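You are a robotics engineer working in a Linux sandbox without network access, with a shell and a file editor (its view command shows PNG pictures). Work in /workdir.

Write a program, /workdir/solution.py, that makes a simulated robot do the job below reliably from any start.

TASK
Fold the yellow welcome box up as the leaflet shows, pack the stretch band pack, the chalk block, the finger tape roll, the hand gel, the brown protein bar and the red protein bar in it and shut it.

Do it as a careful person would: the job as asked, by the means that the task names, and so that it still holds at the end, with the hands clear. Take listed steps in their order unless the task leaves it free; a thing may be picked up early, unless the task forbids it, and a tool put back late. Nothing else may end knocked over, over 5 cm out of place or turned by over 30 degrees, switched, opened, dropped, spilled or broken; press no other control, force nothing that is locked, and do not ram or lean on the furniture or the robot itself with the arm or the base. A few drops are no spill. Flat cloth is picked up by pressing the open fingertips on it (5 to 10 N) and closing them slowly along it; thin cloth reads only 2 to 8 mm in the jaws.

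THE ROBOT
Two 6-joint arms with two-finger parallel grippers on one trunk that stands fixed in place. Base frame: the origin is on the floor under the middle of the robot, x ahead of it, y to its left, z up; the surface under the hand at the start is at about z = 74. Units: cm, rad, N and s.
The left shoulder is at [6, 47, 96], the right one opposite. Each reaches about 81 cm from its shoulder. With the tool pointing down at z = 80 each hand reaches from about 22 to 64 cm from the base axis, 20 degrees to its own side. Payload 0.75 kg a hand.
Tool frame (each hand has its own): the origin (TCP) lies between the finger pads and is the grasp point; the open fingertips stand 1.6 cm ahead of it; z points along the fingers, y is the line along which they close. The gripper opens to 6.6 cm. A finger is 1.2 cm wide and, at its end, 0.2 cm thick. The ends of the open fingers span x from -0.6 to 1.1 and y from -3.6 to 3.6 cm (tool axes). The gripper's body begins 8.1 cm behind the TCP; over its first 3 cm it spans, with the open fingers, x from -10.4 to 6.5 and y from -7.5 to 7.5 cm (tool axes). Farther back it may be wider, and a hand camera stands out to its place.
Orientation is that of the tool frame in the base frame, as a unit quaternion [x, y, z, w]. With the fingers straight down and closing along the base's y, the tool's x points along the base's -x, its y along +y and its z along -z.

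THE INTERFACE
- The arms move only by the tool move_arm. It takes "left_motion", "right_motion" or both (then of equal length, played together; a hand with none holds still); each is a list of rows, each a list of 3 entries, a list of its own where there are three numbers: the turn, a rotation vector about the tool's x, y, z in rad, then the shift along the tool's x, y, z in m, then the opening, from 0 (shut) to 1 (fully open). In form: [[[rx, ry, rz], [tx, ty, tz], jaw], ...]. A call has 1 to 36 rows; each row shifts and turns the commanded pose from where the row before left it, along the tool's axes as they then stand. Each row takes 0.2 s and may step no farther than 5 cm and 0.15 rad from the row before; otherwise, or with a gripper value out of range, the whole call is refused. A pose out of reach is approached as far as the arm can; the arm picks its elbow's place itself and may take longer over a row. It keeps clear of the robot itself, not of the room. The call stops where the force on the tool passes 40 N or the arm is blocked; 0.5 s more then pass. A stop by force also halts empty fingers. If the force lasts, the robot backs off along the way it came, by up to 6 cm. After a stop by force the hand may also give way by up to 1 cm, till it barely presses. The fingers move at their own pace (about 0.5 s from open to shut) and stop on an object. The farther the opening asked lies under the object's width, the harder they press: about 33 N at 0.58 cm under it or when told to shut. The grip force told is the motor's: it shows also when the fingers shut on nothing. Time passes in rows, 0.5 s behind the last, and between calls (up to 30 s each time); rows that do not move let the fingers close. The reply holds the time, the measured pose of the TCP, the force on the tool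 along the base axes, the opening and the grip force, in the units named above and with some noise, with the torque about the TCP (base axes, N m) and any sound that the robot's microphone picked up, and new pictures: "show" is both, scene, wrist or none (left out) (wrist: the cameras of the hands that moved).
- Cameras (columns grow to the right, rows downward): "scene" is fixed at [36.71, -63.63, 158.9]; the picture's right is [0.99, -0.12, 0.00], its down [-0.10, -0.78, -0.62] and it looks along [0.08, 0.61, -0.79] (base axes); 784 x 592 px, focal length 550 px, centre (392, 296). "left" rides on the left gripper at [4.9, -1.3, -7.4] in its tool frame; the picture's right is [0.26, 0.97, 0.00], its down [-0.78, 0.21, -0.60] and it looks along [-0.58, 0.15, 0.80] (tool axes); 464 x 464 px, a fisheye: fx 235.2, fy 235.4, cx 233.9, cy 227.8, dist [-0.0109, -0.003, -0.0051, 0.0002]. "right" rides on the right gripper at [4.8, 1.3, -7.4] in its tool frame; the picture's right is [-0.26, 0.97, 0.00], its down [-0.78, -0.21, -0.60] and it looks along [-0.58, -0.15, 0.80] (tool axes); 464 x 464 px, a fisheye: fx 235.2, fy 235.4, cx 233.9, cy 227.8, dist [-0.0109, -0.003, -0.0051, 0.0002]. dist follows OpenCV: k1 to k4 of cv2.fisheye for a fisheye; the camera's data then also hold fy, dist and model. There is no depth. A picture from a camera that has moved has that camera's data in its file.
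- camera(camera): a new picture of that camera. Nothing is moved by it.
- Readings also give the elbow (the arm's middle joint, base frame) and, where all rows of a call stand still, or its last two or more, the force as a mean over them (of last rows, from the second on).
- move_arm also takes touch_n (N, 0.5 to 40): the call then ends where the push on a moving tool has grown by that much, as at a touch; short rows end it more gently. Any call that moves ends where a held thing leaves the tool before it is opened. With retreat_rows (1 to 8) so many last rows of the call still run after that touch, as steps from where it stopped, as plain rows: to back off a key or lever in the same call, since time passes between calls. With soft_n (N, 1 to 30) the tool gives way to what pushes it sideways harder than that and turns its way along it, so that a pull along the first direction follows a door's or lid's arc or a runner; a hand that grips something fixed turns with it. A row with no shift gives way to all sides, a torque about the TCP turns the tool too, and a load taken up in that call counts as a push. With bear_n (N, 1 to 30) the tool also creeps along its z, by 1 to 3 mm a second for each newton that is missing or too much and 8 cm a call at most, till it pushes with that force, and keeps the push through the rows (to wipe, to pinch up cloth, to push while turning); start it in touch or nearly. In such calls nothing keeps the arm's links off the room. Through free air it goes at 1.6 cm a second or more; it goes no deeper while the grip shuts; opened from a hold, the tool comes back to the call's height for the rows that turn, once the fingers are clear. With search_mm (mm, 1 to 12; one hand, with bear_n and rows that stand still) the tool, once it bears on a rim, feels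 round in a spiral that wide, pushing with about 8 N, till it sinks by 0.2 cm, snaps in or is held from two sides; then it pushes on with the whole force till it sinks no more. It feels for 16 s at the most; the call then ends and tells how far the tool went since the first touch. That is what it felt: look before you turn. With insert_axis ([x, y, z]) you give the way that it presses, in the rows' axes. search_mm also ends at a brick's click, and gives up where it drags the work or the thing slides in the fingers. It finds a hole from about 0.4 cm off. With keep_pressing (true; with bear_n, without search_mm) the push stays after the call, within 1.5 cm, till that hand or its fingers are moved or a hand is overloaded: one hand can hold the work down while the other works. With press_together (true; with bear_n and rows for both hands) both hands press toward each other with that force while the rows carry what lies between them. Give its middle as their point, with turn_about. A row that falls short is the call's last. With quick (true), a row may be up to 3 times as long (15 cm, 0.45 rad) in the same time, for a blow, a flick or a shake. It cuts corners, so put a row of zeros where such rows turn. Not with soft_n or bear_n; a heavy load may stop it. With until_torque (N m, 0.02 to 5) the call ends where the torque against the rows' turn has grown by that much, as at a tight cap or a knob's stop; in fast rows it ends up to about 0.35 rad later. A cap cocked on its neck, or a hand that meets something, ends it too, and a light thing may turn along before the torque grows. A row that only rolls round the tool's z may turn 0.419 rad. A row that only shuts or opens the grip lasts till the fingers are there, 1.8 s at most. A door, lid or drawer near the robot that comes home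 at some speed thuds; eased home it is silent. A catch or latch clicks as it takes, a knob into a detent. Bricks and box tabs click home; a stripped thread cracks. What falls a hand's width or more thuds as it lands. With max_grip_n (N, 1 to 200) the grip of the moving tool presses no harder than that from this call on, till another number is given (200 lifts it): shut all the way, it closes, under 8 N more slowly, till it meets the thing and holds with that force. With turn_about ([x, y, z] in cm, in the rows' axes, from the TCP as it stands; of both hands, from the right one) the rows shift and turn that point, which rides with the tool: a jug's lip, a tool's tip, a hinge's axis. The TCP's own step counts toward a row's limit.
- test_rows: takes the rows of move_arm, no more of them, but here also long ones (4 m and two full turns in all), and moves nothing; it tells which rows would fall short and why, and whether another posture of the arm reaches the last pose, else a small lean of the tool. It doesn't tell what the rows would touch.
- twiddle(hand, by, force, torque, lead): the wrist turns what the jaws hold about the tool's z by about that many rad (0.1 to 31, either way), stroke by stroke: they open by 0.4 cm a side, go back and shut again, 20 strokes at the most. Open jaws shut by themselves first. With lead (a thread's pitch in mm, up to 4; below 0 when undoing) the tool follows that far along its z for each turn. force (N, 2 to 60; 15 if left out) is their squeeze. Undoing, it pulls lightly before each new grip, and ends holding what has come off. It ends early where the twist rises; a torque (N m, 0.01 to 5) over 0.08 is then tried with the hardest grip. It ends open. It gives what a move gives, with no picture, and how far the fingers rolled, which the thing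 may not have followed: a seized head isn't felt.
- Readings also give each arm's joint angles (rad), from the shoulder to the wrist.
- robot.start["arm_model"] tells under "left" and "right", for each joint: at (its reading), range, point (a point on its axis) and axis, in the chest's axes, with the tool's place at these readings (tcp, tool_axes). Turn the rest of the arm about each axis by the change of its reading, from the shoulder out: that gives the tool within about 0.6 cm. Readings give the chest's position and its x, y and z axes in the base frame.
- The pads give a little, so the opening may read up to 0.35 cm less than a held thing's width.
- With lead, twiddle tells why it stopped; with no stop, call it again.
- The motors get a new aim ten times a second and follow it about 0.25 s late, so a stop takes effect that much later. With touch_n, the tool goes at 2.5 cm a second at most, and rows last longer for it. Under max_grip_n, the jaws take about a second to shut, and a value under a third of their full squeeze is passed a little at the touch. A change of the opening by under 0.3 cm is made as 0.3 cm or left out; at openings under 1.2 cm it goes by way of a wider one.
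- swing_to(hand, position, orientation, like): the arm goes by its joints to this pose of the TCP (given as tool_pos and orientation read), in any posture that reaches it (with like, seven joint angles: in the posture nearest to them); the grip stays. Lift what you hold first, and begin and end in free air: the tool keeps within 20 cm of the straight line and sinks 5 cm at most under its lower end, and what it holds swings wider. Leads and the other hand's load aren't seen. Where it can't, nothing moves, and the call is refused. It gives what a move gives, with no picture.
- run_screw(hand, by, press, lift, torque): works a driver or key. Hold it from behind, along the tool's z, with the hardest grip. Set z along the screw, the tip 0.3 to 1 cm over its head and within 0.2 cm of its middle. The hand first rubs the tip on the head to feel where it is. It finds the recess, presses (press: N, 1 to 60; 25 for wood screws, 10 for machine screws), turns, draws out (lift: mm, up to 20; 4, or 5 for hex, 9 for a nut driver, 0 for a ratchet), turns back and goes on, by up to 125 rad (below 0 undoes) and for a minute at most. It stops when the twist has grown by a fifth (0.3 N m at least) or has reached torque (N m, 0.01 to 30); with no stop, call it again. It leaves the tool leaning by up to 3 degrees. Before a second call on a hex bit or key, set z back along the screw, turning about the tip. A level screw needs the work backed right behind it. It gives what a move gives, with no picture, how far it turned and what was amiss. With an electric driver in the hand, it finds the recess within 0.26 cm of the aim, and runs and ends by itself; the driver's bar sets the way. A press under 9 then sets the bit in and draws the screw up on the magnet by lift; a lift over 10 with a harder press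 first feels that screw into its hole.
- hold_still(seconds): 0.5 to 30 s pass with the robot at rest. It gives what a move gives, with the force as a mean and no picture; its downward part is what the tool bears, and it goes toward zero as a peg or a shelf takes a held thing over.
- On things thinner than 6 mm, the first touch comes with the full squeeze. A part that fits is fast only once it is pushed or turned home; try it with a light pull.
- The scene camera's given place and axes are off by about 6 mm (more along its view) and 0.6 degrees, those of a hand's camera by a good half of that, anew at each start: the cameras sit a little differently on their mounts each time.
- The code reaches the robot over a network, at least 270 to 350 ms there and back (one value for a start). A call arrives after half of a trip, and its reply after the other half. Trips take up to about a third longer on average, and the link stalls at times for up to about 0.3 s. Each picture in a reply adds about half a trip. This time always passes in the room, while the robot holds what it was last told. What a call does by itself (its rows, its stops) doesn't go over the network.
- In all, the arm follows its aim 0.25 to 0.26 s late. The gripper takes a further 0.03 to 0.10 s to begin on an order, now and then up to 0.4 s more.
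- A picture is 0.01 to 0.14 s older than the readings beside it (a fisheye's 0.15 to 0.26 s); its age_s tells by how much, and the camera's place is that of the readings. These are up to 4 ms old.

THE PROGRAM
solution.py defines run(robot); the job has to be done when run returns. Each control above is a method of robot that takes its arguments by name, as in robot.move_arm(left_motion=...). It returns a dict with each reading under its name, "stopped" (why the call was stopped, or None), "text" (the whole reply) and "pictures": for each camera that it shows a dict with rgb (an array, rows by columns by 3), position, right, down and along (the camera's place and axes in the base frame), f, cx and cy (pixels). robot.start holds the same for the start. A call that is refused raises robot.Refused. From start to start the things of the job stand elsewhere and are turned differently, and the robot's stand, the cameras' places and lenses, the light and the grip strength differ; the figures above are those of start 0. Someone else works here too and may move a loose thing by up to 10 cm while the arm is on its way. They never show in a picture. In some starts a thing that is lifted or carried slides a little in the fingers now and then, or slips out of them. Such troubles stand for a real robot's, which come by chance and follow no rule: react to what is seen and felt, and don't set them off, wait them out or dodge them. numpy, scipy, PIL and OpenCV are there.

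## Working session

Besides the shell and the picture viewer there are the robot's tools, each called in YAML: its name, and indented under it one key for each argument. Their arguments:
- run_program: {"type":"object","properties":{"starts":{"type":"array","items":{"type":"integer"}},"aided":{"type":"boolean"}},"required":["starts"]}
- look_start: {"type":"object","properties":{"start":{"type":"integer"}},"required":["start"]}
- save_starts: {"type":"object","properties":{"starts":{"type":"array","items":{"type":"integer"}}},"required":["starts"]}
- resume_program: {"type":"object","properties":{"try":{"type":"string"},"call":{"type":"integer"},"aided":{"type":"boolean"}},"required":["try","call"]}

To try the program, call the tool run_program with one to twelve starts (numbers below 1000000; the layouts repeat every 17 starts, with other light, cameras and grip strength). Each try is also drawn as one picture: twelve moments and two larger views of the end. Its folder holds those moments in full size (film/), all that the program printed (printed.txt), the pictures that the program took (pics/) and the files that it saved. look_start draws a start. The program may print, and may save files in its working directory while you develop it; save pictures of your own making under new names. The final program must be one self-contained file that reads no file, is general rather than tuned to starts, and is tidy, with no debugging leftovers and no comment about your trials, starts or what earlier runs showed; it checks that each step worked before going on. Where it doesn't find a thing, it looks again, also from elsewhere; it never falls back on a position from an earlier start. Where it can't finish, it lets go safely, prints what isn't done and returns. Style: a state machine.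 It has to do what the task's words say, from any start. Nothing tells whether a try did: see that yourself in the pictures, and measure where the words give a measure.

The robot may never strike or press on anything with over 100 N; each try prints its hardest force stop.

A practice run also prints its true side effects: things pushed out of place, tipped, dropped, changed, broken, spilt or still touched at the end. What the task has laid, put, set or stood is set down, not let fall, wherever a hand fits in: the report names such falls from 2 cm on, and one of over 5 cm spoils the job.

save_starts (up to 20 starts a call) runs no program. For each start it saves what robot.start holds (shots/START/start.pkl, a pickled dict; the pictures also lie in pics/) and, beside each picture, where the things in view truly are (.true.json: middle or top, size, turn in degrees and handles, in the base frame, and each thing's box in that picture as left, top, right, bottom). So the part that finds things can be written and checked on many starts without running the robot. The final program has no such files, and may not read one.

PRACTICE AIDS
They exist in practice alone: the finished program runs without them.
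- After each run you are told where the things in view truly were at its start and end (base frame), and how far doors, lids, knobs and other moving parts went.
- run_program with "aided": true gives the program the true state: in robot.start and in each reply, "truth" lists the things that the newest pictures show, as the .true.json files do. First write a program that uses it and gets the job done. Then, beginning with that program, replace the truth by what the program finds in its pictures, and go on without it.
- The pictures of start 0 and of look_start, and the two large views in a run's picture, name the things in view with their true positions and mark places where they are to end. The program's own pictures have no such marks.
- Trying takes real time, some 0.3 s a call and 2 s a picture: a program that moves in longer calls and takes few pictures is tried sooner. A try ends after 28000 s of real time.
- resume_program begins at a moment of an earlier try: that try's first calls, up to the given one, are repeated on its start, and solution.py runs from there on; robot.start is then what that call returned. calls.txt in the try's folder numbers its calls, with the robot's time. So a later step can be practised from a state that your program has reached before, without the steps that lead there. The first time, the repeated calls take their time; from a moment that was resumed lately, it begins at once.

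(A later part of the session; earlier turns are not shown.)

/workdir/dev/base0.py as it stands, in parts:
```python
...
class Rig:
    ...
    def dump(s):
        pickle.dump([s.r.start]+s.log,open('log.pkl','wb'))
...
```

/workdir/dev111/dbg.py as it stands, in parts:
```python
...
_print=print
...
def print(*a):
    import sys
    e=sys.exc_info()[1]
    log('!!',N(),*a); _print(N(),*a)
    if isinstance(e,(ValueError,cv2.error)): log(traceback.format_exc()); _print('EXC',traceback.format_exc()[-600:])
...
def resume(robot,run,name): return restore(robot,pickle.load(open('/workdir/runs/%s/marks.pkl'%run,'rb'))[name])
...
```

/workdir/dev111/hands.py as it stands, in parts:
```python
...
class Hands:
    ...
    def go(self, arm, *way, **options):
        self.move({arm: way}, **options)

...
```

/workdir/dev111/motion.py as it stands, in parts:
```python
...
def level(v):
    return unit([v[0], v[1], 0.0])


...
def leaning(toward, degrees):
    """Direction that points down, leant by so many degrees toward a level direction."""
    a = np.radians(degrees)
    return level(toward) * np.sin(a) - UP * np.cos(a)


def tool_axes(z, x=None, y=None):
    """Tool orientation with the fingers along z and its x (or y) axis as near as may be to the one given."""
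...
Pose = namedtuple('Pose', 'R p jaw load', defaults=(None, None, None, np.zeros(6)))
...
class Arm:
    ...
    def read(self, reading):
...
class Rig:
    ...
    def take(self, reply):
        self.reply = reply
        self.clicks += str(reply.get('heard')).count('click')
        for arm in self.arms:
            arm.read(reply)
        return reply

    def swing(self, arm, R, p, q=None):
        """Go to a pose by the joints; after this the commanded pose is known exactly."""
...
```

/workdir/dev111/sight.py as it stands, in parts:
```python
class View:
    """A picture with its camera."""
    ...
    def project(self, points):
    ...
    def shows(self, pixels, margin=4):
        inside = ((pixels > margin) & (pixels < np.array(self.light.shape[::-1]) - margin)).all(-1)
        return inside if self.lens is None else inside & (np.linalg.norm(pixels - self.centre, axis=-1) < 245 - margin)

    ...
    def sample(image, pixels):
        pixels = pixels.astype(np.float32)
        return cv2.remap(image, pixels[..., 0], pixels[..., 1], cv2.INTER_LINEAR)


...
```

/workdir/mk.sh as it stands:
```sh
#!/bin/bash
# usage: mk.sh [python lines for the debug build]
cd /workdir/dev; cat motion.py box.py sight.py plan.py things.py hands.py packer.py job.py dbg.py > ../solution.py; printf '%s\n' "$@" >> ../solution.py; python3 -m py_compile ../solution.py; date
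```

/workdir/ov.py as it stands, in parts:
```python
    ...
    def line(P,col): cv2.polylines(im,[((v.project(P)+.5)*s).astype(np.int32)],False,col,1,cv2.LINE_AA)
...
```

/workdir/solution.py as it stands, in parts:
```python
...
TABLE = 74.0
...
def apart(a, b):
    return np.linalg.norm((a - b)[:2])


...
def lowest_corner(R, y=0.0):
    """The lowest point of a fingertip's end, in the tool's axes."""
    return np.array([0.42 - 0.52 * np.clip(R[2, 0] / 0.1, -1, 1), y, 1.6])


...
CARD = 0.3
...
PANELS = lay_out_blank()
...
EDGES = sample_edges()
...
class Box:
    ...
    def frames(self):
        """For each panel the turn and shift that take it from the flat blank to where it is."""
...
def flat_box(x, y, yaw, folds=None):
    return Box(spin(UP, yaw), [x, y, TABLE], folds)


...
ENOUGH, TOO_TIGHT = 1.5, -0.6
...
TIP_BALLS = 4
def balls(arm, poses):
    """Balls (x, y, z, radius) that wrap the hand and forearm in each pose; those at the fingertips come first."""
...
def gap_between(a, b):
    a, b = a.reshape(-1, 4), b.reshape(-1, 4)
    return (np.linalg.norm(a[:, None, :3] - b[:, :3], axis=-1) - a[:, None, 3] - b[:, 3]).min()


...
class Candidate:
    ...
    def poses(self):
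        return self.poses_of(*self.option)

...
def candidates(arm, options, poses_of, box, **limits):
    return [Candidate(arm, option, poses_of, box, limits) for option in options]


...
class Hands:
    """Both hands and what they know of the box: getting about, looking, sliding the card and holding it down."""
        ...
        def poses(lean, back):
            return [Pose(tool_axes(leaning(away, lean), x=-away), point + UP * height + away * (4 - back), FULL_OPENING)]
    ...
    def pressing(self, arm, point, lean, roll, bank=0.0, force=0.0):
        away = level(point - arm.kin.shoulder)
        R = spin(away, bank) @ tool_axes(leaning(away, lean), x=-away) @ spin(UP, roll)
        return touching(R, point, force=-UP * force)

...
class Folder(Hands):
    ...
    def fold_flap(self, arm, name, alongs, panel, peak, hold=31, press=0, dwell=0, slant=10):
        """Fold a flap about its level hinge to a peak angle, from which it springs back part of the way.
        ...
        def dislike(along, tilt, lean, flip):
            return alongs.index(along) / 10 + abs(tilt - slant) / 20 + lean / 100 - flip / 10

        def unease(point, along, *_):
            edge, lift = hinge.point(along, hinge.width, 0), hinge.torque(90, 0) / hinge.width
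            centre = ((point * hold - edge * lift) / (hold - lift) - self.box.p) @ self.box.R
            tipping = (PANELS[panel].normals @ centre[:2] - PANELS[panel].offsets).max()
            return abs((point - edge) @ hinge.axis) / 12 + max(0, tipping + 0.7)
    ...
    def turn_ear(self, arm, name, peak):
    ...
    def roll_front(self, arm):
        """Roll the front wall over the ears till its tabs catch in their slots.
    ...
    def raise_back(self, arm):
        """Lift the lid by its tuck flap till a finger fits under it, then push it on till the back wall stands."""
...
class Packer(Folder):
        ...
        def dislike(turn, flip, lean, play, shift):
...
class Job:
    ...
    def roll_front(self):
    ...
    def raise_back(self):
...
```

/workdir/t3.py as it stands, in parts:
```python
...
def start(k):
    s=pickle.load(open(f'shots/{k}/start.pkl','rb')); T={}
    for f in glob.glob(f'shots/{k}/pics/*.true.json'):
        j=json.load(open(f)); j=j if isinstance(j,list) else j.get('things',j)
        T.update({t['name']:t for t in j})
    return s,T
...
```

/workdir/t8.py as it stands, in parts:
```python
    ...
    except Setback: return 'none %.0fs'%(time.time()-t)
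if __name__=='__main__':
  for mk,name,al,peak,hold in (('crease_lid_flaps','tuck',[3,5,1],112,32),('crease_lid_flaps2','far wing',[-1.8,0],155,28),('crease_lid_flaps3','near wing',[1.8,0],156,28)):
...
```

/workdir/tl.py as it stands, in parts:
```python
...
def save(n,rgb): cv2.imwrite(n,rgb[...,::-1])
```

View /workdir/runs/112_start6/pics/000_scene.png

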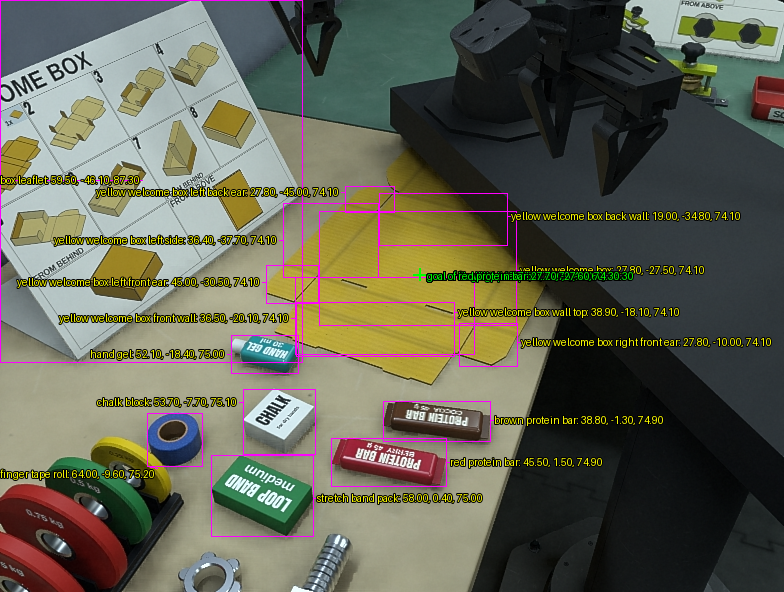

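```bash
cd /workdir && cat > topmap.py <<'E'
import sys,pickle,json,numpy as np,cv2
from PIL import Image
exec(open('dev/motion.py').read()+open('dev/box.py').read()+open('dev/sight.py').read())
def load(p):
    d=json.load(open(p+'.json')); d['rgb']=np.array(Image.open(p+'.png').convert('RGB')); return View(d)
def top(v,x0=-10,x1=95,y0=-80,y1=50,k=6):
    X,Y=np.meshgrid(np.arange(x1,x0,-1/k),np.arange(y1,y0,-1/k),indexing='ij')
    P=np.stack([X,Y,np.full_like(X,74)],-1); px=v.project(P)
    im=v.sample(v.rgb,px)*v.shows(px,0)[...,None]; im=np.ascontiguousarray(im.astype(np.uint8))
    for x in range(x0,x1,10): cv2.line(im,(0,int((x1-x)*k)),(im.shape[1],int((x1-x)*k)),(255,0,255),1); cv2.putText(im,str(x),(2,int((x1-x)*k)-2),0,0.4,(255,255,0),1)
    for y in range(y0,y1,10): cv2.line(im,(int((y1-y)*k),0),(int((y1-y)*k),im.shape[0]),(255,0,255),1); cv2.putText(im,str(y),(int((y1-y)*k)+2,10),0,0.4,(255,255,0),1)
    return im
if __name__=='__main__':
    Image.fromarray(np.hstack([top(load(p)) for p in sys.argv[1:]])).save('v/a.png')
E
python3 topmap.py runs/111_start176/pics/049_scene shots/0/pics/000_scene
```

```text
(no output)
```

View /workdir/v/a.png

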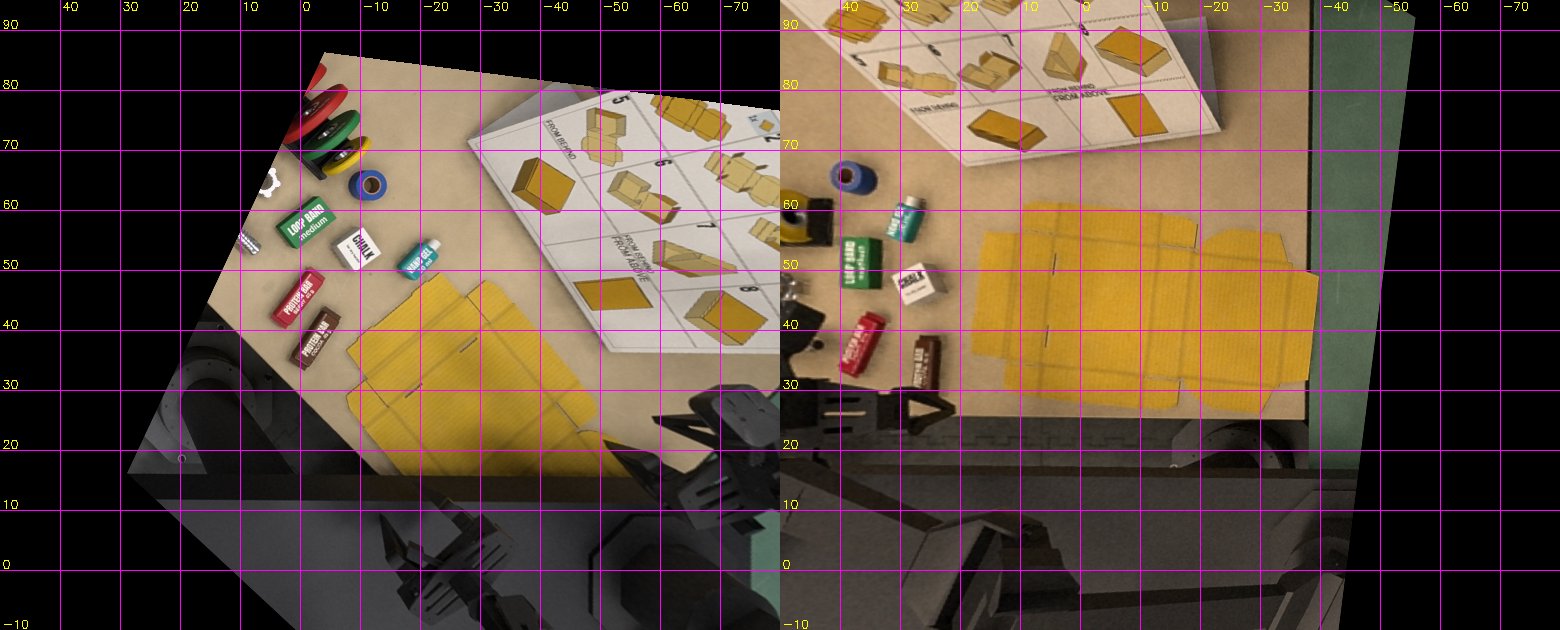

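```bash
cd /workdir && ./mk.sh && grep -h "MARK\|choose" runs/110_start156/dbg.txt | cut -c1-130 | head -60; python3 - <<'E'
import json,glob
seen={}
for f in glob.glob('shots/*/pics/*.true.json'):
    for t in json.load(open(f)):
        if 'welcome box' not in t['name'] and not any(k in t['name'] for k in('protein','chalk','gel','tape','band')):
            seen.setdefault((t['name'],tuple(t.get('centre',t.get('top',[]))),tuple(t.get('size',[])),t.get('yaw')),[]).append(f.split('/')[1])
for k,v in sorted(seen.items()): print(k,sorted(set(v)))
E
```

```text
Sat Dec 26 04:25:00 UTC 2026
== MARK find_blank #0 t=0
== MARK calibrate #1 t=0
== MARK crease_sides #23 t=64
#23   choose drag [10, -30] [3.74] 0.0s
#24   choose drag [10, -30] [3.74] 0.0s
#32   choose drag [10, -30] [3.74] 0.0s
#33   choose drag [10, -30] [3.74] 0.0s
#41   choose set_to_work [3, 10, 25, 1, 10, 34, 30, 0] [2.36 2.86] 0.3s
== MARK crease_sides2 #60 t=152
#60   choose set_to_work [3, 10, 20, 1, 53, 40, 60, 15] [2.27 1.3 ] 19.6s
== MARK crease_sides3 #80 t=222
== MARK turn_ears #80 t=222
#80   choose drag [10, -30] [3.6] 0.0s
#81   choose drag [10, -30] [3.74] 0.0s
#90   choose drag [10, -30] [3.74] 0.0s
#91   choose drag [10, -30] [3.74] 0.0s
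#99   choose drag [10, -30] [3.74] 0.0s
#100   choose drag [10, -30] [3.74] 0.0s
#108   choose set_to_work [5, 1, 22, 10, 30, 0] [1.45 1.7 ] 0.6s
== MARK turn_ears2 #120 t=320
#120   choose set_to_work [0, 1, 38, 40, 0, -15] [5.68 2.29] 2.2s
== MARK turn_ears3 #133 t=366
#133   choose set_to_work [15, -1, 25, 10, 30, 0] [2.38 1.89] 0.7s
== MARK turn_ears4 #146 t=408
#146   choose set_to_work [0, 1, 34, 22, 60, 15] [2.35 1.75] 1.4s
== MARK turn_ears5 #159 t=451
== MARK raise_front #159 t=451
#159   choose set_to_work [0, 20, 0, 1, 33, 22, 60, 15] [2.7  1.61] 2.9s
== MARK roll_front #177 t=500
#177   choose set_to_work [0, 0, 25, 10, 0, 15] [2.59 1.76] 1.4s
== MARK lock_front #198 t=555
== MARK crease_lid_flaps #204 t=567
#204   choose straddle_front [0] [3.16] 0.0s
#216   choose set_to_work [3, 10, 0, 1, 38, 40, -60, -15] [3.18 1.37] 2.6s
== MARK crease_lid_flaps2 #234 t=631
#234   choose set_to_work [-1.8, 10, 30, 1, 12, 40, 0, 0] [2.45 1.68] 0.4s
== MARK crease_lid_flaps3 #253 t=683
#253   choose straddle_front [0] [6.79] 0.0s
#266   choose set_to_work [1.8, 10, 35, 1, 39, 34, -60, 0] [1.58 1.39] 6.9s
== MARK crease_lid_flaps4 #286 t=771
== MARK raise_back #286 t=771
#286   choose straddle_front [0] [6.21] 0.0s
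#299   choose set_to_work [3, 10, 37, 16, -90, 0] [0.22 0.19] 1.7s
== MARK pack #317 t=855
#321   choose carry [180, 0, 10, 1.5, np.float64(0.0)] [2.97] 0.4s
== MARK pack2 #339 t=893
#341   choose carry [270, 0, 10, 1.5, 0] [1.29] 0.1s
== MARK pack3 #358 t=926
#362   choose carry [0, 0, 15, 1.5, 0] [1.36] 1.1s
== MARK pack4 #378 t=964
#380   choose carry [0, 0, 10, 1.5, np.float64(0.0)] [3.3] 0.4s
== MARK pack5 #398 t=999
#400   choose carry [0, 0, 10, 1.5, np.float64(0.0)] [0.8] 0.4s
== MARK pack6 #417 t=1034
#419   choose carry [180, 0, 15, 1.5, np.float64(0.0)] [0.97] 0.4s
== MARK pack7 #437 t=1068
== MARK shut_lid #437 t=1068
== MARK finish #457 t=1128Traceback (most recent call last):
  File "<stdin>", line 5, in <module>
TypeError: string indices must be integers, not 'str'
```

```bash
cd /workdir && python3 - <<'E'
import json,glob
seen={}
for f in glob.glob('shots/*/pics/*.true.json'):
    d=json.load(open(f)); L=d if isinstance(d,list) else d.get('things',d)
    for t in L:
        if 'welcome box' not in t['name'] and not any(k in t['name'] for k in('protein','chalk','gel','tape','band')):
            seen.setdefault((t['name'],tuple(t.get('centre',t.get('top',[]))),tuple(t.get('size',[])),t.get('yaw')),[]).append(f.split('/')[1])
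for k,v in sorted(seen.items()): print(k,sorted(set(v)))
E
python3 - <<'E'
import json,glob
for s in range(17):
    d=json.load(open(f'/workdir/shots/{s}/pics/000_scene.json')); print(s,d['position'],d['f'])
E
python3 - <<'E'
import pickle
s=pickle.load(open('/workdir/shots/6/start.pkl','rb')); print(s.keys()); print(s['arm_model']['left'])
E
```

```text
('box leaflet', (59.5, -46.1, 87.3), (42.0, 19.3, 26.5), -146.0) ['6']
('dumbbell bar', (36.5, 52.0, 76.1), (4.2, 4.8, 26.2), 89.0) ['1', '10', '11', '14', '15', '16', '4', '7', '8', '9']
('large red plate', (56.5, 49.3, 80.3), (11.5, 11.5, 1.4), 0.0) ['1', '11', '13', '16', '5', '7']
('medium green plate', (56.5, 44.9, 79.6), (9.9, 9.9, 1.3), 0.0) ['0', '1', '11', '13', '15', '16', '2', '3', '5', '7']
('small yellow plate', (56.5, 40.5, 78.6), (7.9, 7.9, 1.1), 0.0) ['0', '1', '11', '13', '16', '2', '3', '5']
('star collar', (45.5, 46.0, 74.9), (5.8, 5.1, 1.8), -56.0) ['1', '11', '13', '15', '16', '4', '5', '7']
('star collar', (45.5, 57.0, 74.9), (5.8, 5.1, 1.8), -90.0) ['7']
0 [36.71, -63.63, 158.9] 549.6
1 [15.14, 117.57, 208.17] 813.3
2 [-4.62, -60.12, 194.47] 813.3
3 [-37.47, -93.96, 205.45] 813.3
4 [12.81, -65.5, 149.59] 661.7
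5 [-1.38, -88.35, 169.94] 757.5
6 [65.71, 47.44, 136.72] 787.2
7 [-34.02, 105.76, 197.19] 813.3
8 [20.21, 103.16, 158.16] 813.3
9 [8.85, -69.7, 140.88] 592.1
10 [-19.14, 42.23, 137.33] 813.3
11 [10.5, -54.29, 160.01] 526.7
12 [34.51, -75.4, 137.52] 595.5
13 [23.45, -67.96, 144.32] 586.9
14 [-11.1, -104.05, 212.94] 813.3
15 [15.18, -101.12, 152.64] 813.3
16 [9.39, -73.32, 133.83] 696.0
dict_keys(['stopped', 'text', 'time_s', 'left_tool_pos', 'left_orientation', 'left_wrist_force', 'left_torque', 'left_opening', 'left_gripper_force', 'left_joint angles', 'left_elbow', 'right_tool_pos', 'right_orientation', 'right_wrist_force', 'right_torque', 'right_opening', 'right_gripper_force', 'right_joint angles', 'right_elbow', 'chest position', 'chest axes', 'pictures', 'arm_model'])
{'at': [1.10165, 0.60388, 0.0, 0.72012, 0.00122, 1.84167, 1.09816], 'range': [[-3.05433, 3.05433], [-1.81514, 1.22173], [0.0, 0.0], [0.03491, 3.10669], [-3.05433, 3.05433], [-1.8326, 2.19911], [-3.05433, 3.05433]], 'point': [[6.0, 47.0, -4.81], [6.0, 47.0, 0.0], [6.0, 47.0, 0.0], [15.92, 27.43, 21.31], [24.69, 10.13, 26.2], [29.07, 1.48, 28.64], [28.94, 1.7, 18.17]], 'axis': [[0.0, 0.0, -1.0], [0.892, 0.4521, 0.0], [0.0, 0.0, 0.0], [0.892, 0.4521, 0.0], [-0.4384, 0.8649, -0.2443], [0.8921, 0.4518, -0.0012], [0.012, -0.0209, 0.9997]], 'slides': [False, False, False, False, False, False, False], 'tcp': [28.84, 1.9, 8.67], 'tool_axes': [[-0.9999, 0.003, 0.0113], [0.0032, 0.9998, 0.0209], [-0.0112, 0.0209, -0.9997]]}
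```

```bash
cd /workdir && cp solution.py sol_dbg.py && cat > feas6.py <<'E'
import pickle,sys,time,numpy as np
exec(open('sol_dbg.py').read())
class Dummy:
    start={}
    class Refused(Exception): pass
S2=np.sqrt(2)
def tab(p): p=np.asarray(p); return np.stack([(p[...,0]-p[...,1])/S2+5,(p[...,0]+p[...,1])/S2-4],-1)
def rob(X,Y): return ((X-5+Y+4)/S2,(Y+4-X+5)/S2)
def rect(P,x0,x1,y0,y1): return np.hypot(np.maximum(x0-P[:,0],P[:,0]-x1).clip(0),np.maximum(y0-P[:,1],P[:,1]-y1).clip(0))
def clear(box):
    pts=np.vstack([EDGES[n][0]@R.T+t for n,(R,t) in box.frames.items()]); P=tab(pts)
    d=min(rect(P,34.7,38.3,38.9,65).min(),rect(P,42.6,48.4,43.3,60).min(),rect(P,50,63,38.3,62).min())
    d=min(d,(67.2+0.208*(P[:,1]+13.9)-P[:,0]).min())
    hi=pts[pts[:,2]>76]
    if len(hi): d=min(d,hi[:,0].min()-18)
    return d
class Result(Exception): pass
def stw(self, arm, options, poses, skip, dislike, panel, unease, force, later=None):
    other=self.other(arm); corners=PANELS[panel].outline
    spots=product(*[np.linspace(low+1.9,high-1.9,6) for low,high in zip(corners.min(0),corners.max(0))])
    points=[p for p in (self.box(*s,CARD) for s in spots) if tab(p)[0]>27 and apart(p,other.kin.shoulder)<71]
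    if not points: raise Result(-9,None)
    works=candidates(arm,options,lambda *o:poses(*o,count=6),self.box,skip=skip,far=99)
    def ok(w):
        b=balls(arm,w.poses)[:,TIP_BALLS:].reshape(-1,4); P=tab(b[:,:3])
        return (67.2+0.208*(P[:,1]+13.9)-2-(P[:,0]+b[:,3]-0.5*(b[:,2]-TABLE))).min()>0
    works=sorted((w for w in works if w.spare>0),key=lambda w:dislike(*w.option)-min(w.spare,ENOUGH))
    good=[]
    for w in works:
        tips=[p.p+p.R@lowest_corner(p.R,y*p.jaw/2) for p in w.poses[:1] for y in(-1,1)]; tip=min(tips,key=lambda t:t[2])
        if (tip[2]>TABLE+1 or tab(tip)[0]>26.5) and w.followable and ok(w): good.append(w)
        if len(good)==8: break
    if not good: raise Result(-8,None)
    un={(w.option,k):unease(p,*w.option) for w in good for k,p in enumerate(points)}
    likely=sorted(range(len(points)),key=lambda k:min(un[w.option,k] for w in good)+max(0,apart(points[k],other.kin.shoulder)-67)/3)[:12]
    holds=candidates(other,product(likely,(10,22,34,40,46),range(-90,91,30),(-15,0,15)),lambda k,l,r,b:[self.pressing(other,points[k],l,r,b,force)],later or self.box,far=99)
    def cost(*v):
        o,(k,lean,roll,bank)=v[:-4],v[-4:]
        return dislike(*o)+un[o,k]+lean/200+0.5*(lean>40)+abs(roll)/500+abs(bank)/100
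    try: v=_choose(cost,good,holds)
    except Setback: raise Result(-7,None)
    a=[w for w in good if list(w.option)==v[:-4]][0]; b=[w for w in holds if list(w.option)==v[-4:]][0]
    sp=min(a.spare,b.spare,gap_between(a.body,b.body)-1.5)
    raise Result(min(sp,ENOUGH)-cost(*v),(round(sp,1),v[:-4],np.round((points[v[-4]]-self.box.p)@self.box.R)[:2].tolist(),v[-3:]))
Hands.set_to_work=stw
STEPS={'fs':('crease_sides',lambda h,a:h.fold_flap(a,'far side',[3,5,0,-3],'base',153)),
 'ns':('crease_sides2',lambda h,a:h.fold_flap(a,'near side',[3,5,0,-3],'base',153)),
 'fbe':('turn_ears',lambda h,a:h.turn_ear(a,'far back ear',150)),'nbe':('turn_ears2',lambda h,a:h.turn_ear(a,'near back ear',150)),
 'ffe':('turn_ears3',lambda h,a:h.turn_ear(a,'far front ear',150)),'nfe':('turn_ears4',lambda h,a:h.turn_ear(a,'near front ear',150)),
 'front':('raise_front',lambda h,a:h.fold_flap(a,'front',[0,2,-2],'base',100,slant=20)),'roll':('roll_front',lambda h,a:h.roll_front(a)),
 'tuck':('crease_lid_flaps',lambda h,a:h.fold_flap(a,'tuck',[3,5,1,-3],'lid',112,hold=32)),
 'fw':('crease_lid_flaps2',lambda h,a:h.fold_flap(a,'far wing',[-1.8,0],'lid',155,hold=28)),
 'nw':('crease_lid_flaps3',lambda h,a:h.fold_flap(a,'near wing',[1.8,0],'lid',156,hold=28)),
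 'back':('raise_back',lambda h,a:h.raise_back(a))}
def one(step,arm,place):
    h=resume(Dummy(),'110_start156',STEPS[step][0]).hands; h.box=flat_box(*place,h.box.folds)
    try: STEPS[step][1](h,getattr(h,arm))
    except Result as r: return r.args
if __name__=='__main__':
  for spec in sys.argv[1:]:
    step,arm=spec.split(':'); folds=resume(Dummy(),'110_start156',STEPS[step][0]).hands.box.folds; out=[]; t0=time.time()
    lidstep=step in('tuck','fw','nw')
    for yaw in ((-150,-135,-120,-90,-60,-45,-30,-15,0) if lidstep else (-60,-45,-30,-15,0,15)):
      for X in range(30,66 if lidstep else 49,3):
        for Y in range(6,35,3):
            place=(*rob(X,Y),yaw); box=flat_box(*place,folds)
            if clear(box)<1.0 or tab(box(0,-6))[0]<31: continue
            c=box(0,-22 if lidstep else 0)
            if apart(c,np.array([6,47,0]))>76 or c[0]<28: continue
            r=one(step,arm,place); out.append((round(r[0],2),(X,Y),np.round(place,1).tolist(),r[1]))
    out.sort(key=lambda o:-o[0]); pickle.dump(out,open(f'v/feas_{step}_{arm}.pkl','wb'))
    _print(spec,len(out),sum(o[0]>-5 for o in out),'%.0fs'%(time.time()-t0))
    for o in out[:5]: _print('   ',*o,flush=True)
E
(OMP_NUM_THREADS=1 python3 feas6.py fs:right ns:left front:left roll:left ffe:left ffe:right nfe:left ns:right > v/f1.txt 2>&1 &
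OMP_NUM_THREADS=1 python3 feas6.py tuck:right fw:right nw:left nw:right fbe:right nbe:right back:right tuck:left > v/f2.txt 2>&1 & wait); cat v/f1.txt v/f2.txt
```

```text
fs:right 95 91 108s
    1.28 (42, 15) [39.6, -12.7, -60.0] (np.float64(1.5), [3, 10, 0, 1], [-5.0, -4.0], [34, 30, 0])
    1.28 (45, 12) [39.6, -17.0, -60.0] (np.float64(1.6), [3, 10, 0, 1], [-5.0, -4.0], [34, 30, 0])
    1.28 (45, 15) [41.7, -14.8, -60.0] (np.float64(1.5), [3, 10, 0, 1], [-5.0, -4.0], [34, 30, 0])
    1.25 (48, 15) [43.8, -17.0, -60.0] (np.float64(2.2), [3, 10, 0, 1], [-5.0, -4.0], [40, 30, 0])
    1.25 (42, 15) [39.6, -12.7, -45.0] (np.float64(2.2), [3, 10, 0, 1], [-5.0, -4.0], [40, 30, 0])
ns:left 108 3 35s
    0.54 (45, 15) [41.7, -14.8, -30.0] (np.float64(1.5), [3, 15, 35, 1], [5.0, 1.0], [10, 60, 15])
    0.45 (45, 12) [39.6, -17.0, -30.0] (np.float64(1.5), [5, 15, 40, 1], [5.0, 4.0], [10, 60, 15])
    -0.47 (42, 15) [39.6, -12.7, -60.0] (np.float64(0.2), [5, 15, 0, 1], [5.0, 4.0], [10, 60, 15])
    -8 (33, 9) [29.0, -10.6, -60.0] None
    -8 (33, 12) [31.1, -8.5, -60.0] None
front:left 78 44 83s
    0.98 (33, 15) [33.2, -6.4, -30.0] (np.float64(1.6), [0, 20, 0, 1], [-2.0, -4.0], [40, 60, 15])
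    0.95 (39, 12) [35.4, -12.7, -15.0] (np.float64(1.4), [0, 20, 10, 1], [-2.0, -4.0], [22, 30, 15])
    0.94 (36, 15) [35.4, -8.5, -30.0] (np.float64(1.7), [-2, 20, 0, 1], [-2.0, -4.0], [34, 60, 15])
    0.94 (39, 15) [37.5, -10.6, -15.0] (np.float64(1.4), [0, 20, 10, 1], [-2.0, -4.0], [22, 30, 15])
    0.92 (36, 15) [35.4, -8.5, -45.0] (np.float64(1.3), [0, 20, 15, 1], [-2.0, -4.0], [22, 60, 0])
roll:left 110 71 60s
    0.9 (30, 15) [31.1, -4.2, 0.0] (np.float64(1.6), [0, 0], [-2.0, -7.0], [10, 30, 0])
    0.9 (30, 18) [33.2, -2.1, 0.0] (np.float64(1.7), [0, 0], [-2.0, -7.0], [10, 30, 0])
    0.9 (30, 21) [35.4, 0.0, 0.0] (np.float64(1.7), [0, 0], [-2.0, -7.0], [10, 30, 0])
    0.9 (30, 24) [37.5, 2.1, 0.0] (np.float64(1.6), [0, 0], [-2.0, -7.0], [10, 30, 0])
    0.9 (30, 27) [39.6, 4.2, 0.0] (np.float64(1.6), [0, 0], [-2.0, -7.0], [10, 30, 0])
ffe:left 78 28 13s
    0.96 (33, 21) [37.5, -2.1, 15.0] (np.float64(1.4), [0, -1], [-5.0, -1.0], [10, 60, 0])
    0.96 (33, 24) [39.6, 0.0, 15.0] (np.float64(1.4), [0, -1], [-5.0, -1.0], [10, 60, 0])
    0.94 (30, 27) [39.6, 4.2, 0.0] (np.float64(1.3), [0, -1], [-5.0, -1.0], [10, -30, 0])
    0.91 (30, 24) [37.5, 2.1, 0.0] (np.float64(1.3), [0, -1], [-5.0, -1.0], [10, -30, 0])
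    0.88 (30, 21) [35.4, 0.0, 0.0] (np.float64(1.3), [0, -1], [-5.0, -4.0], [10, -30, 0])
ffe:right 78 45 47s
    -0.03 (39, 12) [35.4, -12.7, -30.0] (np.float64(0.9), [5, -1], [-5.0, 1.0], [10, 90, 0])
    -0.07 (39, 9) [33.2, -14.8, -30.0] (np.float64(0.5), [0, -1], [-5.0, 4.0], [10, 90, 0])
    -0.12 (39, 15) [37.5, -10.6, -60.0] (np.float64(0.3), [0, 1], [-5.0, -1.0], [22, 30, 0])
    -0.14 (36, 15) [35.4, -8.5, -60.0] (np.float64(0.3), [0, 1], [-5.0, -1.0], [22, 30, 0])
    -0.15 (42, 12) [37.5, -14.8, -60.0] (np.float64(0.3), [0, 1], [-5.0, -1.0], [22, 30, 0])
nfe:left 78 53 41s
    0.96 (36, 24) [41.7, -2.1, 15.0] (np.float64(1.6), [0, 1], [2.0, -4.0], [10, 60, 15])
    0.81 (30, 27) [39.6, 4.2, 15.0] (np.float64(1.3), [0, 1], [2.0, -4.0], [22, 60, 0])
    0.78 (33, 24) [39.6, 0.0, 15.0] (np.float64(1.3), [0, 1], [2.0, -4.0], [10, 60, 15])
    0.78 (36, 21) [39.6, -4.2, 15.0] (np.float64(1.3), [0, 1], [2.0, -4.0], [10, 60, 15])
    0.68 (33, 15) [33.2, -6.4, -30.0] (np.float64(1.4), [0, -1], [-2.0, -4.0], [40, 90, 15])
ns:right 108 1 93s
    0.33 (36, 24) [41.7, -2.1, 15.0] (np.float64(1.6), [-3, 10, 45, 1], [5.0, -1.0], [22, -60, -15])
    -7 (42, 6) [33.2, -19.1, -60.0] None
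    -7 (42, 9) [35.4, -17.0, -60.0] None
    -7 (42, 12) [37.5, -14.8, -60.0] None
    -7 (42, 15) [39.6, -12.7, -60.0] None
tuck:right 118 22 38s
    0.68 (39, 27) [46.0, -2.1, -30.0] (np.float64(1.5), [1, 10, 0, 1], [-5.0, -19.0], [40, -90, 0])
    0.62 (30, 24) [37.5, 2.1, -15.0] (np.float64(1.7), [-3, 15, 0, 1], [2.0, -19.0], [40, 60, 0])
    0.46 (42, 27) [48.1, -4.2, -45.0] (np.float64(1.8), [-3, 10, 25, 1], [-2.0, -19.0], [40, 0, 0])
    0.33 (36, 27) [43.8, 0.0, -30.0] (np.float64(1.2), [-3, 10, 0, 1], [-2.0, -19.0], [34, 60, 0])
    0.32 (39, 27) [46.0, -2.1, -45.0] (np.float64(1.7), [-3, 10, 35, -1], [2.0, -19.0], [40, 60, 0])
fw:right 65 50 47s
    1.29 (57, 18) [52.3, -21.2, -90.0] (np.float64(2.3), [-1.8, 10, 0, 1], [-5.0, -21.0], [40, -30, 0])
    1.29 (57, 21) [54.4, -19.1, -90.0] (np.float64(2.4), [-1.8, 10, 0, 1], [-5.0, -21.0], [40, -30, 0])
    1.23 (54, 24) [54.4, -14.8, -120.0] (np.float64(1.6), [-1.8, 10, 0, 1], [-5.0, -21.0], [34, 0, -15])
    1.23 (57, 21) [54.4, -19.1, -120.0] (np.float64(1.9), [-1.8, 10, 0, 1], [-5.0, -21.0], [34, 0, -15])
    1.23 (57, 24) [56.6, -17.0, -120.0] (np.float64(1.5), [-1.8, 10, 0, 1], [-5.0, -21.0], [34, 0, -15])
nw:left 65 44 139s
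    0.75 (57, 18) [52.3, -21.2, -120.0] (np.float64(1.3), [0, 10, 20, 1], [5.0, -21.0], [22, 0, 15])
    0.73 (57, 21) [54.4, -19.1, -120.0] (np.float64(1.3), [0, 10, 20, 1], [5.0, -21.0], [22, 0, 15])
    0.63 (60, 9) [48.1, -29.7, -135.0] (np.float64(1.5), [0, 15, 25, 1], [5.0, -21.0], [22, 0, 15])
    0.57 (60, 21) [56.6, -21.2, -135.0] (np.float64(1.2), [0, 10, 30, 1], [5.0, -21.0], [22, 0, 15])
    0.54 (60, 6) [46.0, -31.8, -150.0] (np.float64(1.7), [0, 10, 40, -1], [5.0, -21.0], [22, 0, 15])
nw:right 65 1 29s
    -0.55 (57, 6) [43.8, -29.7, -150.0] (np.float64(0.1), [1.8, 10, 40, 1], [5.0, -21.0], [22, -90, 0])
    -7 (54, 21) [52.3, -17.0, -90.0] None
    -7 (57, 18) [52.3, -21.2, -90.0] None
    -7 (57, 21) [54.4, -19.1, -90.0] None
    -7 (48, 27) [52.3, -8.5, -60.0] None
fbe:right 58 55 23s
    1.12 (36, 18) [37.5, -6.4, 15.0] (np.float64(1.5), [0, 1], [-5.0, 1.0], [22, 0, 0])
    1.08 (39, 9) [33.2, -14.8, -15.0] (np.float64(1.5), [0, 1], [2.0, 4.0], [40, 0, 0])
    1.08 (39, 12) [35.4, -12.7, -15.0] (np.float64(1.5), [0, 1], [2.0, 4.0], [40, 0, 0])
    1.07 (39, 15) [37.5, -10.6, -15.0] (np.float64(1.6), [0, 1], [2.0, 1.0], [40, -60, 0])
    1.05 (36, 12) [33.2, -10.6, -15.0] (np.float64(2.1), [0, 1], [2.0, 4.0], [34, -30, 0])
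nbe:right 58 25 18s
    0.93 (30, 24) [37.5, 2.1, 15.0] (np.float64(1.6), [0, 1], [2.0, 4.0], [40, 0, -15])
    0.93 (33, 24) [39.6, 0.0, 15.0] (np.float64(1.6), [0, 1], [2.0, 4.0], [40, 0, -15])
    0.93 (36, 24) [41.7, -2.1, 15.0] (np.float64(1.6), [0, 1], [2.0, 4.0], [40, 0, -15])
    0.86 (42, 18) [41.7, -10.6, -30.0] (np.float64(2.0), [0, -1], [2.0, 7.0], [34, -60, 0])
    0.85 (30, 21) [35.4, 0.0, 15.0] (np.float64(1.7), [0, 1], [5.0, 4.0], [10, -60, -15])
back:right 76 55 43s
    0.19 (36, 18) [37.5, -6.4, 0.0] (np.float64(0.9), [0, 0], [-2.0, 1.0], [10, -90, -15])
    0.18 (30, 21) [35.4, 0.0, 0.0] (np.float64(0.9), [0, 0], [-2.0, 1.0], [10, -90, -15])
    0.18 (33, 21) [37.5, -2.1, 0.0] (np.float64(0.9), [0, 0], [-2.0, 1.0], [10, -90, -15])
    0.18 (36, 21) [39.6, -4.2, 0.0] (np.float64(0.9), [0, 0], [-2.0, 1.0], [10, -90, -15])
    0.17 (33, 21) [37.5, -2.1, -15.0] (np.float64(0.9), [0, 0], [-2.0, 1.0], [10, -90, -15])
tuck:left 118 0 34s
    -8 (42, 15) [39.6, -12.7, -150.0] None
    -8 (42, 18) [41.7, -10.6, -150.0] None
    -8 (42, 21) [43.8, -8.5, -150.0] None
    -8 (42, 24) [46.0, -6.4, -150.0] None
    -8 (45, 12) [39.6, -17.0, -150.0] None
```

```bash
cd /workdir && cat > fmap.py <<'E'
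import pickle,sys
for spec in sys.argv[1:]:
    o=pickle.load(open('v/feas_%s.pkl'%spec.replace(':','_'),'rb')); d={(int(p[2]),*xy):s for s,xy,p,_ in o}
    yaws=sorted({k[0] for k,s in d.items() if s>-5}); Xs=sorted({k[1] for k,s in d.items() if s>-5},reverse=True); Ys=range(30,5,-3)
    print(spec.ljust(10)[:10]); print('   '+'|'.join(str(y).center(9) for y in yaws))
    for X in Xs: print('%2d '%X+'|'.join(''.join(' ' if (y,X,Y) not in d else '.' if d[y,X,Y]<-5 else str(int(min(9,max(0,(d[y,X,Y]+1)*4)))) for Y in Ys) for y in yaws))
E
python3 fmap.py fs:right ns:left front:left roll:left ffe:left ffe:right nfe:left fbe:right nbe:right tuck:right fw:right nw:left back:right
```

```text
fs:right  
      -60   |   -45   |   -30   |   -15   |    0    |    15   
48      96  |     87  |         |         |         |         
45      9988|     9987|     88  |         |         |         
42      9888|     9888|    98887|         |         |         
39      8888|     8887|     8877|     8777|         |         
36      8887|     8876|     8776|     8766|     776 |    .    
33      887 |     876 |     766 |    7766 |     724 |    .642 
30          |         |     56  |    642  |    762  |   ..63  
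ns:left   
      -60   |   -30   
45      ....|     65  
42      2...|    .....
front:left
      -60   |   -45   |   -30   |   -15   
48      ..  |     55  |         |         
45      ....|     6666|     66  |         
42      4421|     5444|    77776|         
39      644 |     644 |     777 |     777 
36      44  |     74  |     77  |     66  
33      4   |     7   |     7   |    ..   
roll:left 
      -60   |   -45   |   -30   |   -15   |    0    |    15   
45     .....|   ......|    1..  |         |         |         
42     .....|   ..32..|   66653.|   66    |         |         
39     .... |   66555 |   66666 |    6666 |         |         
36     ...  |   6665  |    776  |    777  |   77776 |  667    
33    .44   |   776   |    77   |    77   |   7777  |  7776   
30          |         |    7    |   77    | 77777   | 7777    
ffe:left  
      -15   |    0    |    15   
36      ..  |    2100 |  444    
33     21   |   4444  |  7776   
30    44    | 77766   | 6666    
ffe:right 
      -60   |   -45   |   -30   |   -15   |    0    
48      ..  |     00  |         |         |         
45      01..|     0110|     00  |         |         
42      231.|     1321|    .0022|         |         
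39      332 |     00. |     033 |     002 |         
36      32  |     00  |     11  |     00  |    .00. 
33      1   |     .   |     0   |    .0   |   ....  
nfe:left  
      -60   |   -45   |   -30   |   -15   |    0    |    15   
45      ....|     100.|     22  |         |         |         
42      2200|     4433|    54332|         |         |         
39      333 |     654 |     555 |     653 |         |         
36      44  |     55  |     55  |     55  |    5... |  77.    
33      4   |     5   |     6   |    55   |   5...  |  7...   
30          |         |         |   55    | 56...   | 7...    
fbe:right 
      -60   |   -45   |   -30   |   -15   |    0    |    15   
48      ..  |     10  |         |         |         |         
45      211 |     321 |     33  |         |         |         
42      44  |     44  |    7776 |         |         |         
39      6   |     7   |     78  |     888 |         |         
36          |         |     8   |     88  |    8888 |  358    
33          |         |         |    88   |   8888  |  3588   
30          |         |         |   88    | 34777   | .258    
nbe:right 
      -60   |   -45   |   -30   |    0    |    15   
48      ..  |     10  |         |         |         
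45      00. |     1.. |     21  |         |         
42      0.  |     ..  |    72.. |         |         
36          |         |     .   |    7... |  777    
33          |         |         |   6...  |  7775   
30          |         |         | 55...   | 7775    
tuck:right
      -60   |   -45   |   -30   |   -15   |    0    
51  30      |         |         |         |         
48  0..     |         |         |         |         
45   .      | 2.      |         |         |         
42          | 510     |         |         |         
39          | 50      | 63      |         |         
36          | 0       | 52.     |         |         
33          |         | 4.      |  30     |         
30          |         |         |  62     | 420     
fw:right  
      -150  |   -135  |   -120  |   -90   |   -60   |   -45   |   -30   |   -15   |    0    
60      464.|   65774 |  88     |         |         |         |         |         |         
57      64..|   6674  |  888    |   99    |         |         |         |         |         
54      4.. |   674   |  88     |   8     |         |         |         |         |         
51     4..  |  564    |  8      |         | 86      |         |         |         |         
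48     ..   |  53     |         |         | 8       |         |         |         |         
45    ..    |  .      |         |         |         | 87      |         |         |         
42   ..     |         |         |         |         | 8       |         |         |         
39   .      |         |         |         |         |         | 76      |         |         
36          |         |         |         |         |         | 6       |         |         
33          |         |         |         |         |         |         |  30     |         
30          |         |         |         |         |         |         |  4      | 631     
nw:left   
      -150  |   -135  |   -120  |   -90   
60      6666|   66656 |  66     |         
57      6665|   5544  |  567    |   ..    
54      555 |   433   |  33     |   2     
51     554  |  444    |  5      |         
48     44   |  66     |         |         
45    44    |  .      |         |         
back:right
      -30   |   -15   |    0    |    15   
48   .00.   |         |         |         
45   .00    |  00     |         |         
42   .1     | 111110  | 2       |         
39  ..      | .4222   |  32222  |  ...    
36  .       |  .44    |  444432 |  22100  
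33          |  .4     |  44443  |  2222   
30          |  .      | 14443   | 2222    
```

```bash
cd /workdir && grep -n "stopped\|reach" runs/111_start176/printed.txt | head; cat > dev/x7.py <<'E'
def SCRIPT(job):
    h=job.hands; r=job.robot
    for arm,(x,y) in ((h.left,(9,14)),(h.right,(9,-14))):
        p=np.array([x,y,95.]); R=tool_axes(leaning(p-arm.kin.shoulder,10),x=-level(p-arm.kin.shoulder))
        h.rig.swing(arm,R,p); h.rig.go(arm,Pose(R,p,6.6),show='both')
        rows=arm.rows([Pose(R,np.array([x,y,84.0]),6.6)],0.5,0.1)
        _print(r.test_rows(**{arm.name+'_motion':rows})['text'][:600])
        rep=h.rig.take(r.move_arm(**{arm.name+'_motion':rows},touch_n=6,show='both'))
        _print(rep['stopped'],arm.p,rep['text'][:300])
        h.rig.swing(arm,R,np.array([25,y*2,100.]))
E
./mk.sh "$(cat dev/x7.py)"
```

```text
1:calibrate: an arm was stopped
2:calibrate: an arm was stopped
3:calibrate: an arm was stopped
4:calibrate: an arm was stopped
5:calibrate: an arm was stopped
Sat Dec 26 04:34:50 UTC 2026
```

run_program:
  starts: [6]
  aided: true

```text
start 6: the program ran to its end; ended at 23 s after 10 calls; force stops 0; side effects: none; picture: runs/113_start6/film.png
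truly, at the start (base frame, cm): yellow welcome box middle [27.8, -27.5, 74.1], turned 130.0 degrees; stretch band pack middle [58.0, 0.4, 75.0], turned -52.0 degrees; yellow welcome box inside top [27.7, -27.6, 74.3], turned 130.0 degrees; chalk block middle [53.7, -7.7, 75.1], turned -145.0 degrees; finger tape roll middle [64.0, -9.6, 75.2], turned -128.0 degrees; hand gel middle [52.1, -18.4, 75.0], turned -43.0 degrees; brown protein bar middle [38.8, -1.3, 74.9], turned -34.0 degrees; red protein bar middle [45.5, 1.5, 74.9], turned -38.0 degrees; yellow welcome box left side middle [36.4, -37.7, 74.1], turned to 0.0 degrees (shut 90.0, open 0.0); yellow welcome box left front ear middle [45.0, -30.5, 74.1], turned to -0.0 degrees (shut 90.0, open 0.0); box leaflet middle [59.5, -46.1, 87.3], turned -146.0 degrees; yellow welcome box left back ear middle [27.8, -45.0, 74.1], turned to 0.0 degrees (shut 90.0, open 0.0); yellow welcome box front wall middle [36.5, -20.1, 74.1], turned to -0.0 degrees (shut 90.0, open 0.0); yellow welcome box right front ear middle [27.8, -10.0, 74.1], turned to -0.0 degrees (shut 90.0, open 0.0); yellow welcome box back wall middle [19.0, -34.8, 74.1], turned to -0.0 degrees (shut 90.0, open 0.0); yellow welcome box wall top middle [38.9, -18.1, 74.1], turned to -0.0 degrees (shut 90.0, open 0.0)
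truly, at the end (base frame, cm): yellow welcome box middle [27.8, -27.5, 74.1], turned 130.0 degrees; stretch band pack middle [58.0, 0.4, 75.0], turned -52.0 degrees; yellow welcome box inside top [27.7, -27.6, 74.3], turned 130.0 degrees; chalk block middle [53.7, -7.7, 75.1], turned -145.0 degrees; finger tape roll middle [64.0, -9.6, 75.2], turned -128.0 degrees; hand gel middle [52.1, -18.4, 75.0], turned -43.0 degrees; brown protein bar middle [38.8, -1.3, 74.9], turned -34.0 degrees; red protein bar middle [45.5, 1.5, 74.9], turned -38.0 degrees; yellow welcome box back wall middle [19.0, -34.8, 74.1], turned to -0.0 degrees (shut 90.0, open 0.0); yellow welcome box right side middle [19.1, -17.2, 74.1], turned to 0.0 degrees (shut 90.0, open 0.0); yellow welcome box front wall middle [36.5, -20.1, 74.1], turned to -0.0 degrees (shut 90.0, open 0.0); yellow welcome box left side middle [36.4, -37.7, 74.1], turned to 0.0 degrees (shut 90.0, open 0.0); yellow welcome box left back ear middle [27.8, -45.0, 74.1], turned to 0.0 degrees (shut 90.0, open 0.0); yellow welcome box wall top middle [38.9, -18.1, 74.1], turned to -0.0 degrees (shut 90.0, open 0.0); yellow welcome box right front ear middle [27.8, -10.0, 74.1], turned to -0.0 degrees (shut 90.0, open 0.0); yellow welcome box lid middle [10.7, -41.9, 74.1], turned to 0.0 degrees (shut 90.0, open 0.0)
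truly, parts that move: yellow welcome box left side turns from 90 (shut) to 0 (open) degrees: 0 at the start, 0 to 0 on the way, 0 at the end; yellow welcome box left front ear turns from 90 (shut) to 0 (open) degrees: -0 at the start, -0 to -0 on the way, -0 at the end; yellow welcome box left back ear turns from 90 (shut) to 0 (open) degrees: 0 at the start, 0 to 0 on the way, 0 at the end; yellow welcome box front wall turns from 90 (shut) to 0 (open) degrees: -0 at the start, -0 to -0 on the way, -0 at the end; yellow welcome box right front ear turns from 90 (shut) to 0 (open) degrees: -0 at the start, -0 to -0 on the way, -0 at the end; yellow welcome box back wall turns from 90 (shut) to 0 (open) degrees: -0 at the start, -0 to -0 on the way, -0 at the end; yellow welcome box wall top turns from 90 (shut) to 0 (open) degrees: -0 at the start, -0 to -0 on the way, -0 at the end; yellow welcome box inner wall turns from 90 (shut) to 0 (open) degrees: -0 at the start, -0 to -0 on the way, -0 at the end
left hand would fall short: row 22, 23 (row 22: the arm would meet the robot's body; short by 0.5 cm and 0.0 rad; no clear posture reaches the last pose from here)
#4 ached as far as the arm can: row 22 (row 22: the arm would meet the robot's body; short by 0.5 cm and 0.0 rad)
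None [ 8.71 13.88 85.33] time_s: 9.4
left_tool_pos: [8.71, 13.88, 85.33]
left_orientation: [0.679, 0.729, -0.061, 0.063]
left_wrist_force: [-0.7, -1.1, 2.0]
left_torque: [0.08, 0.04, 0.05]
left_opening: 6.6
left_gripper_force: 0.1
left_joint angles: [1.487, 0.065, 0.0, 2.26, 0.009, 0.642, -0.019]
left_elbow: [6.71, 39.11, 1
right hand would fall short: row 22, 23 (row 22: the arm would meet the robot's body; short by 0.5 cm and 0.0 rad; no clear posture reaches the last pose from here)
#9 ached as far as the arm can: row 21 (row 21: the arm would meet the robot's body; short by 0.4 cm and 0.0 rad)
None [  9.02 -13.9   85.37] time_s: 20.9
left_tool_pos: [24.71, 28.2, 99.28]
left_orientation: [0.673, 0.736, -0.059, 0.053]
left_wrist_force: [-0.6, -1.5, -1.7]
left_torque: [-0.02, -0.06, 0.09]
left_opening: 6.6
left_gripper_force: 0.2
left_joint angles: [0.696, -0.349, 0.0, 2.164, 0.129, 1.23, -0.822]
left_elbow: [2.39, 50.
```

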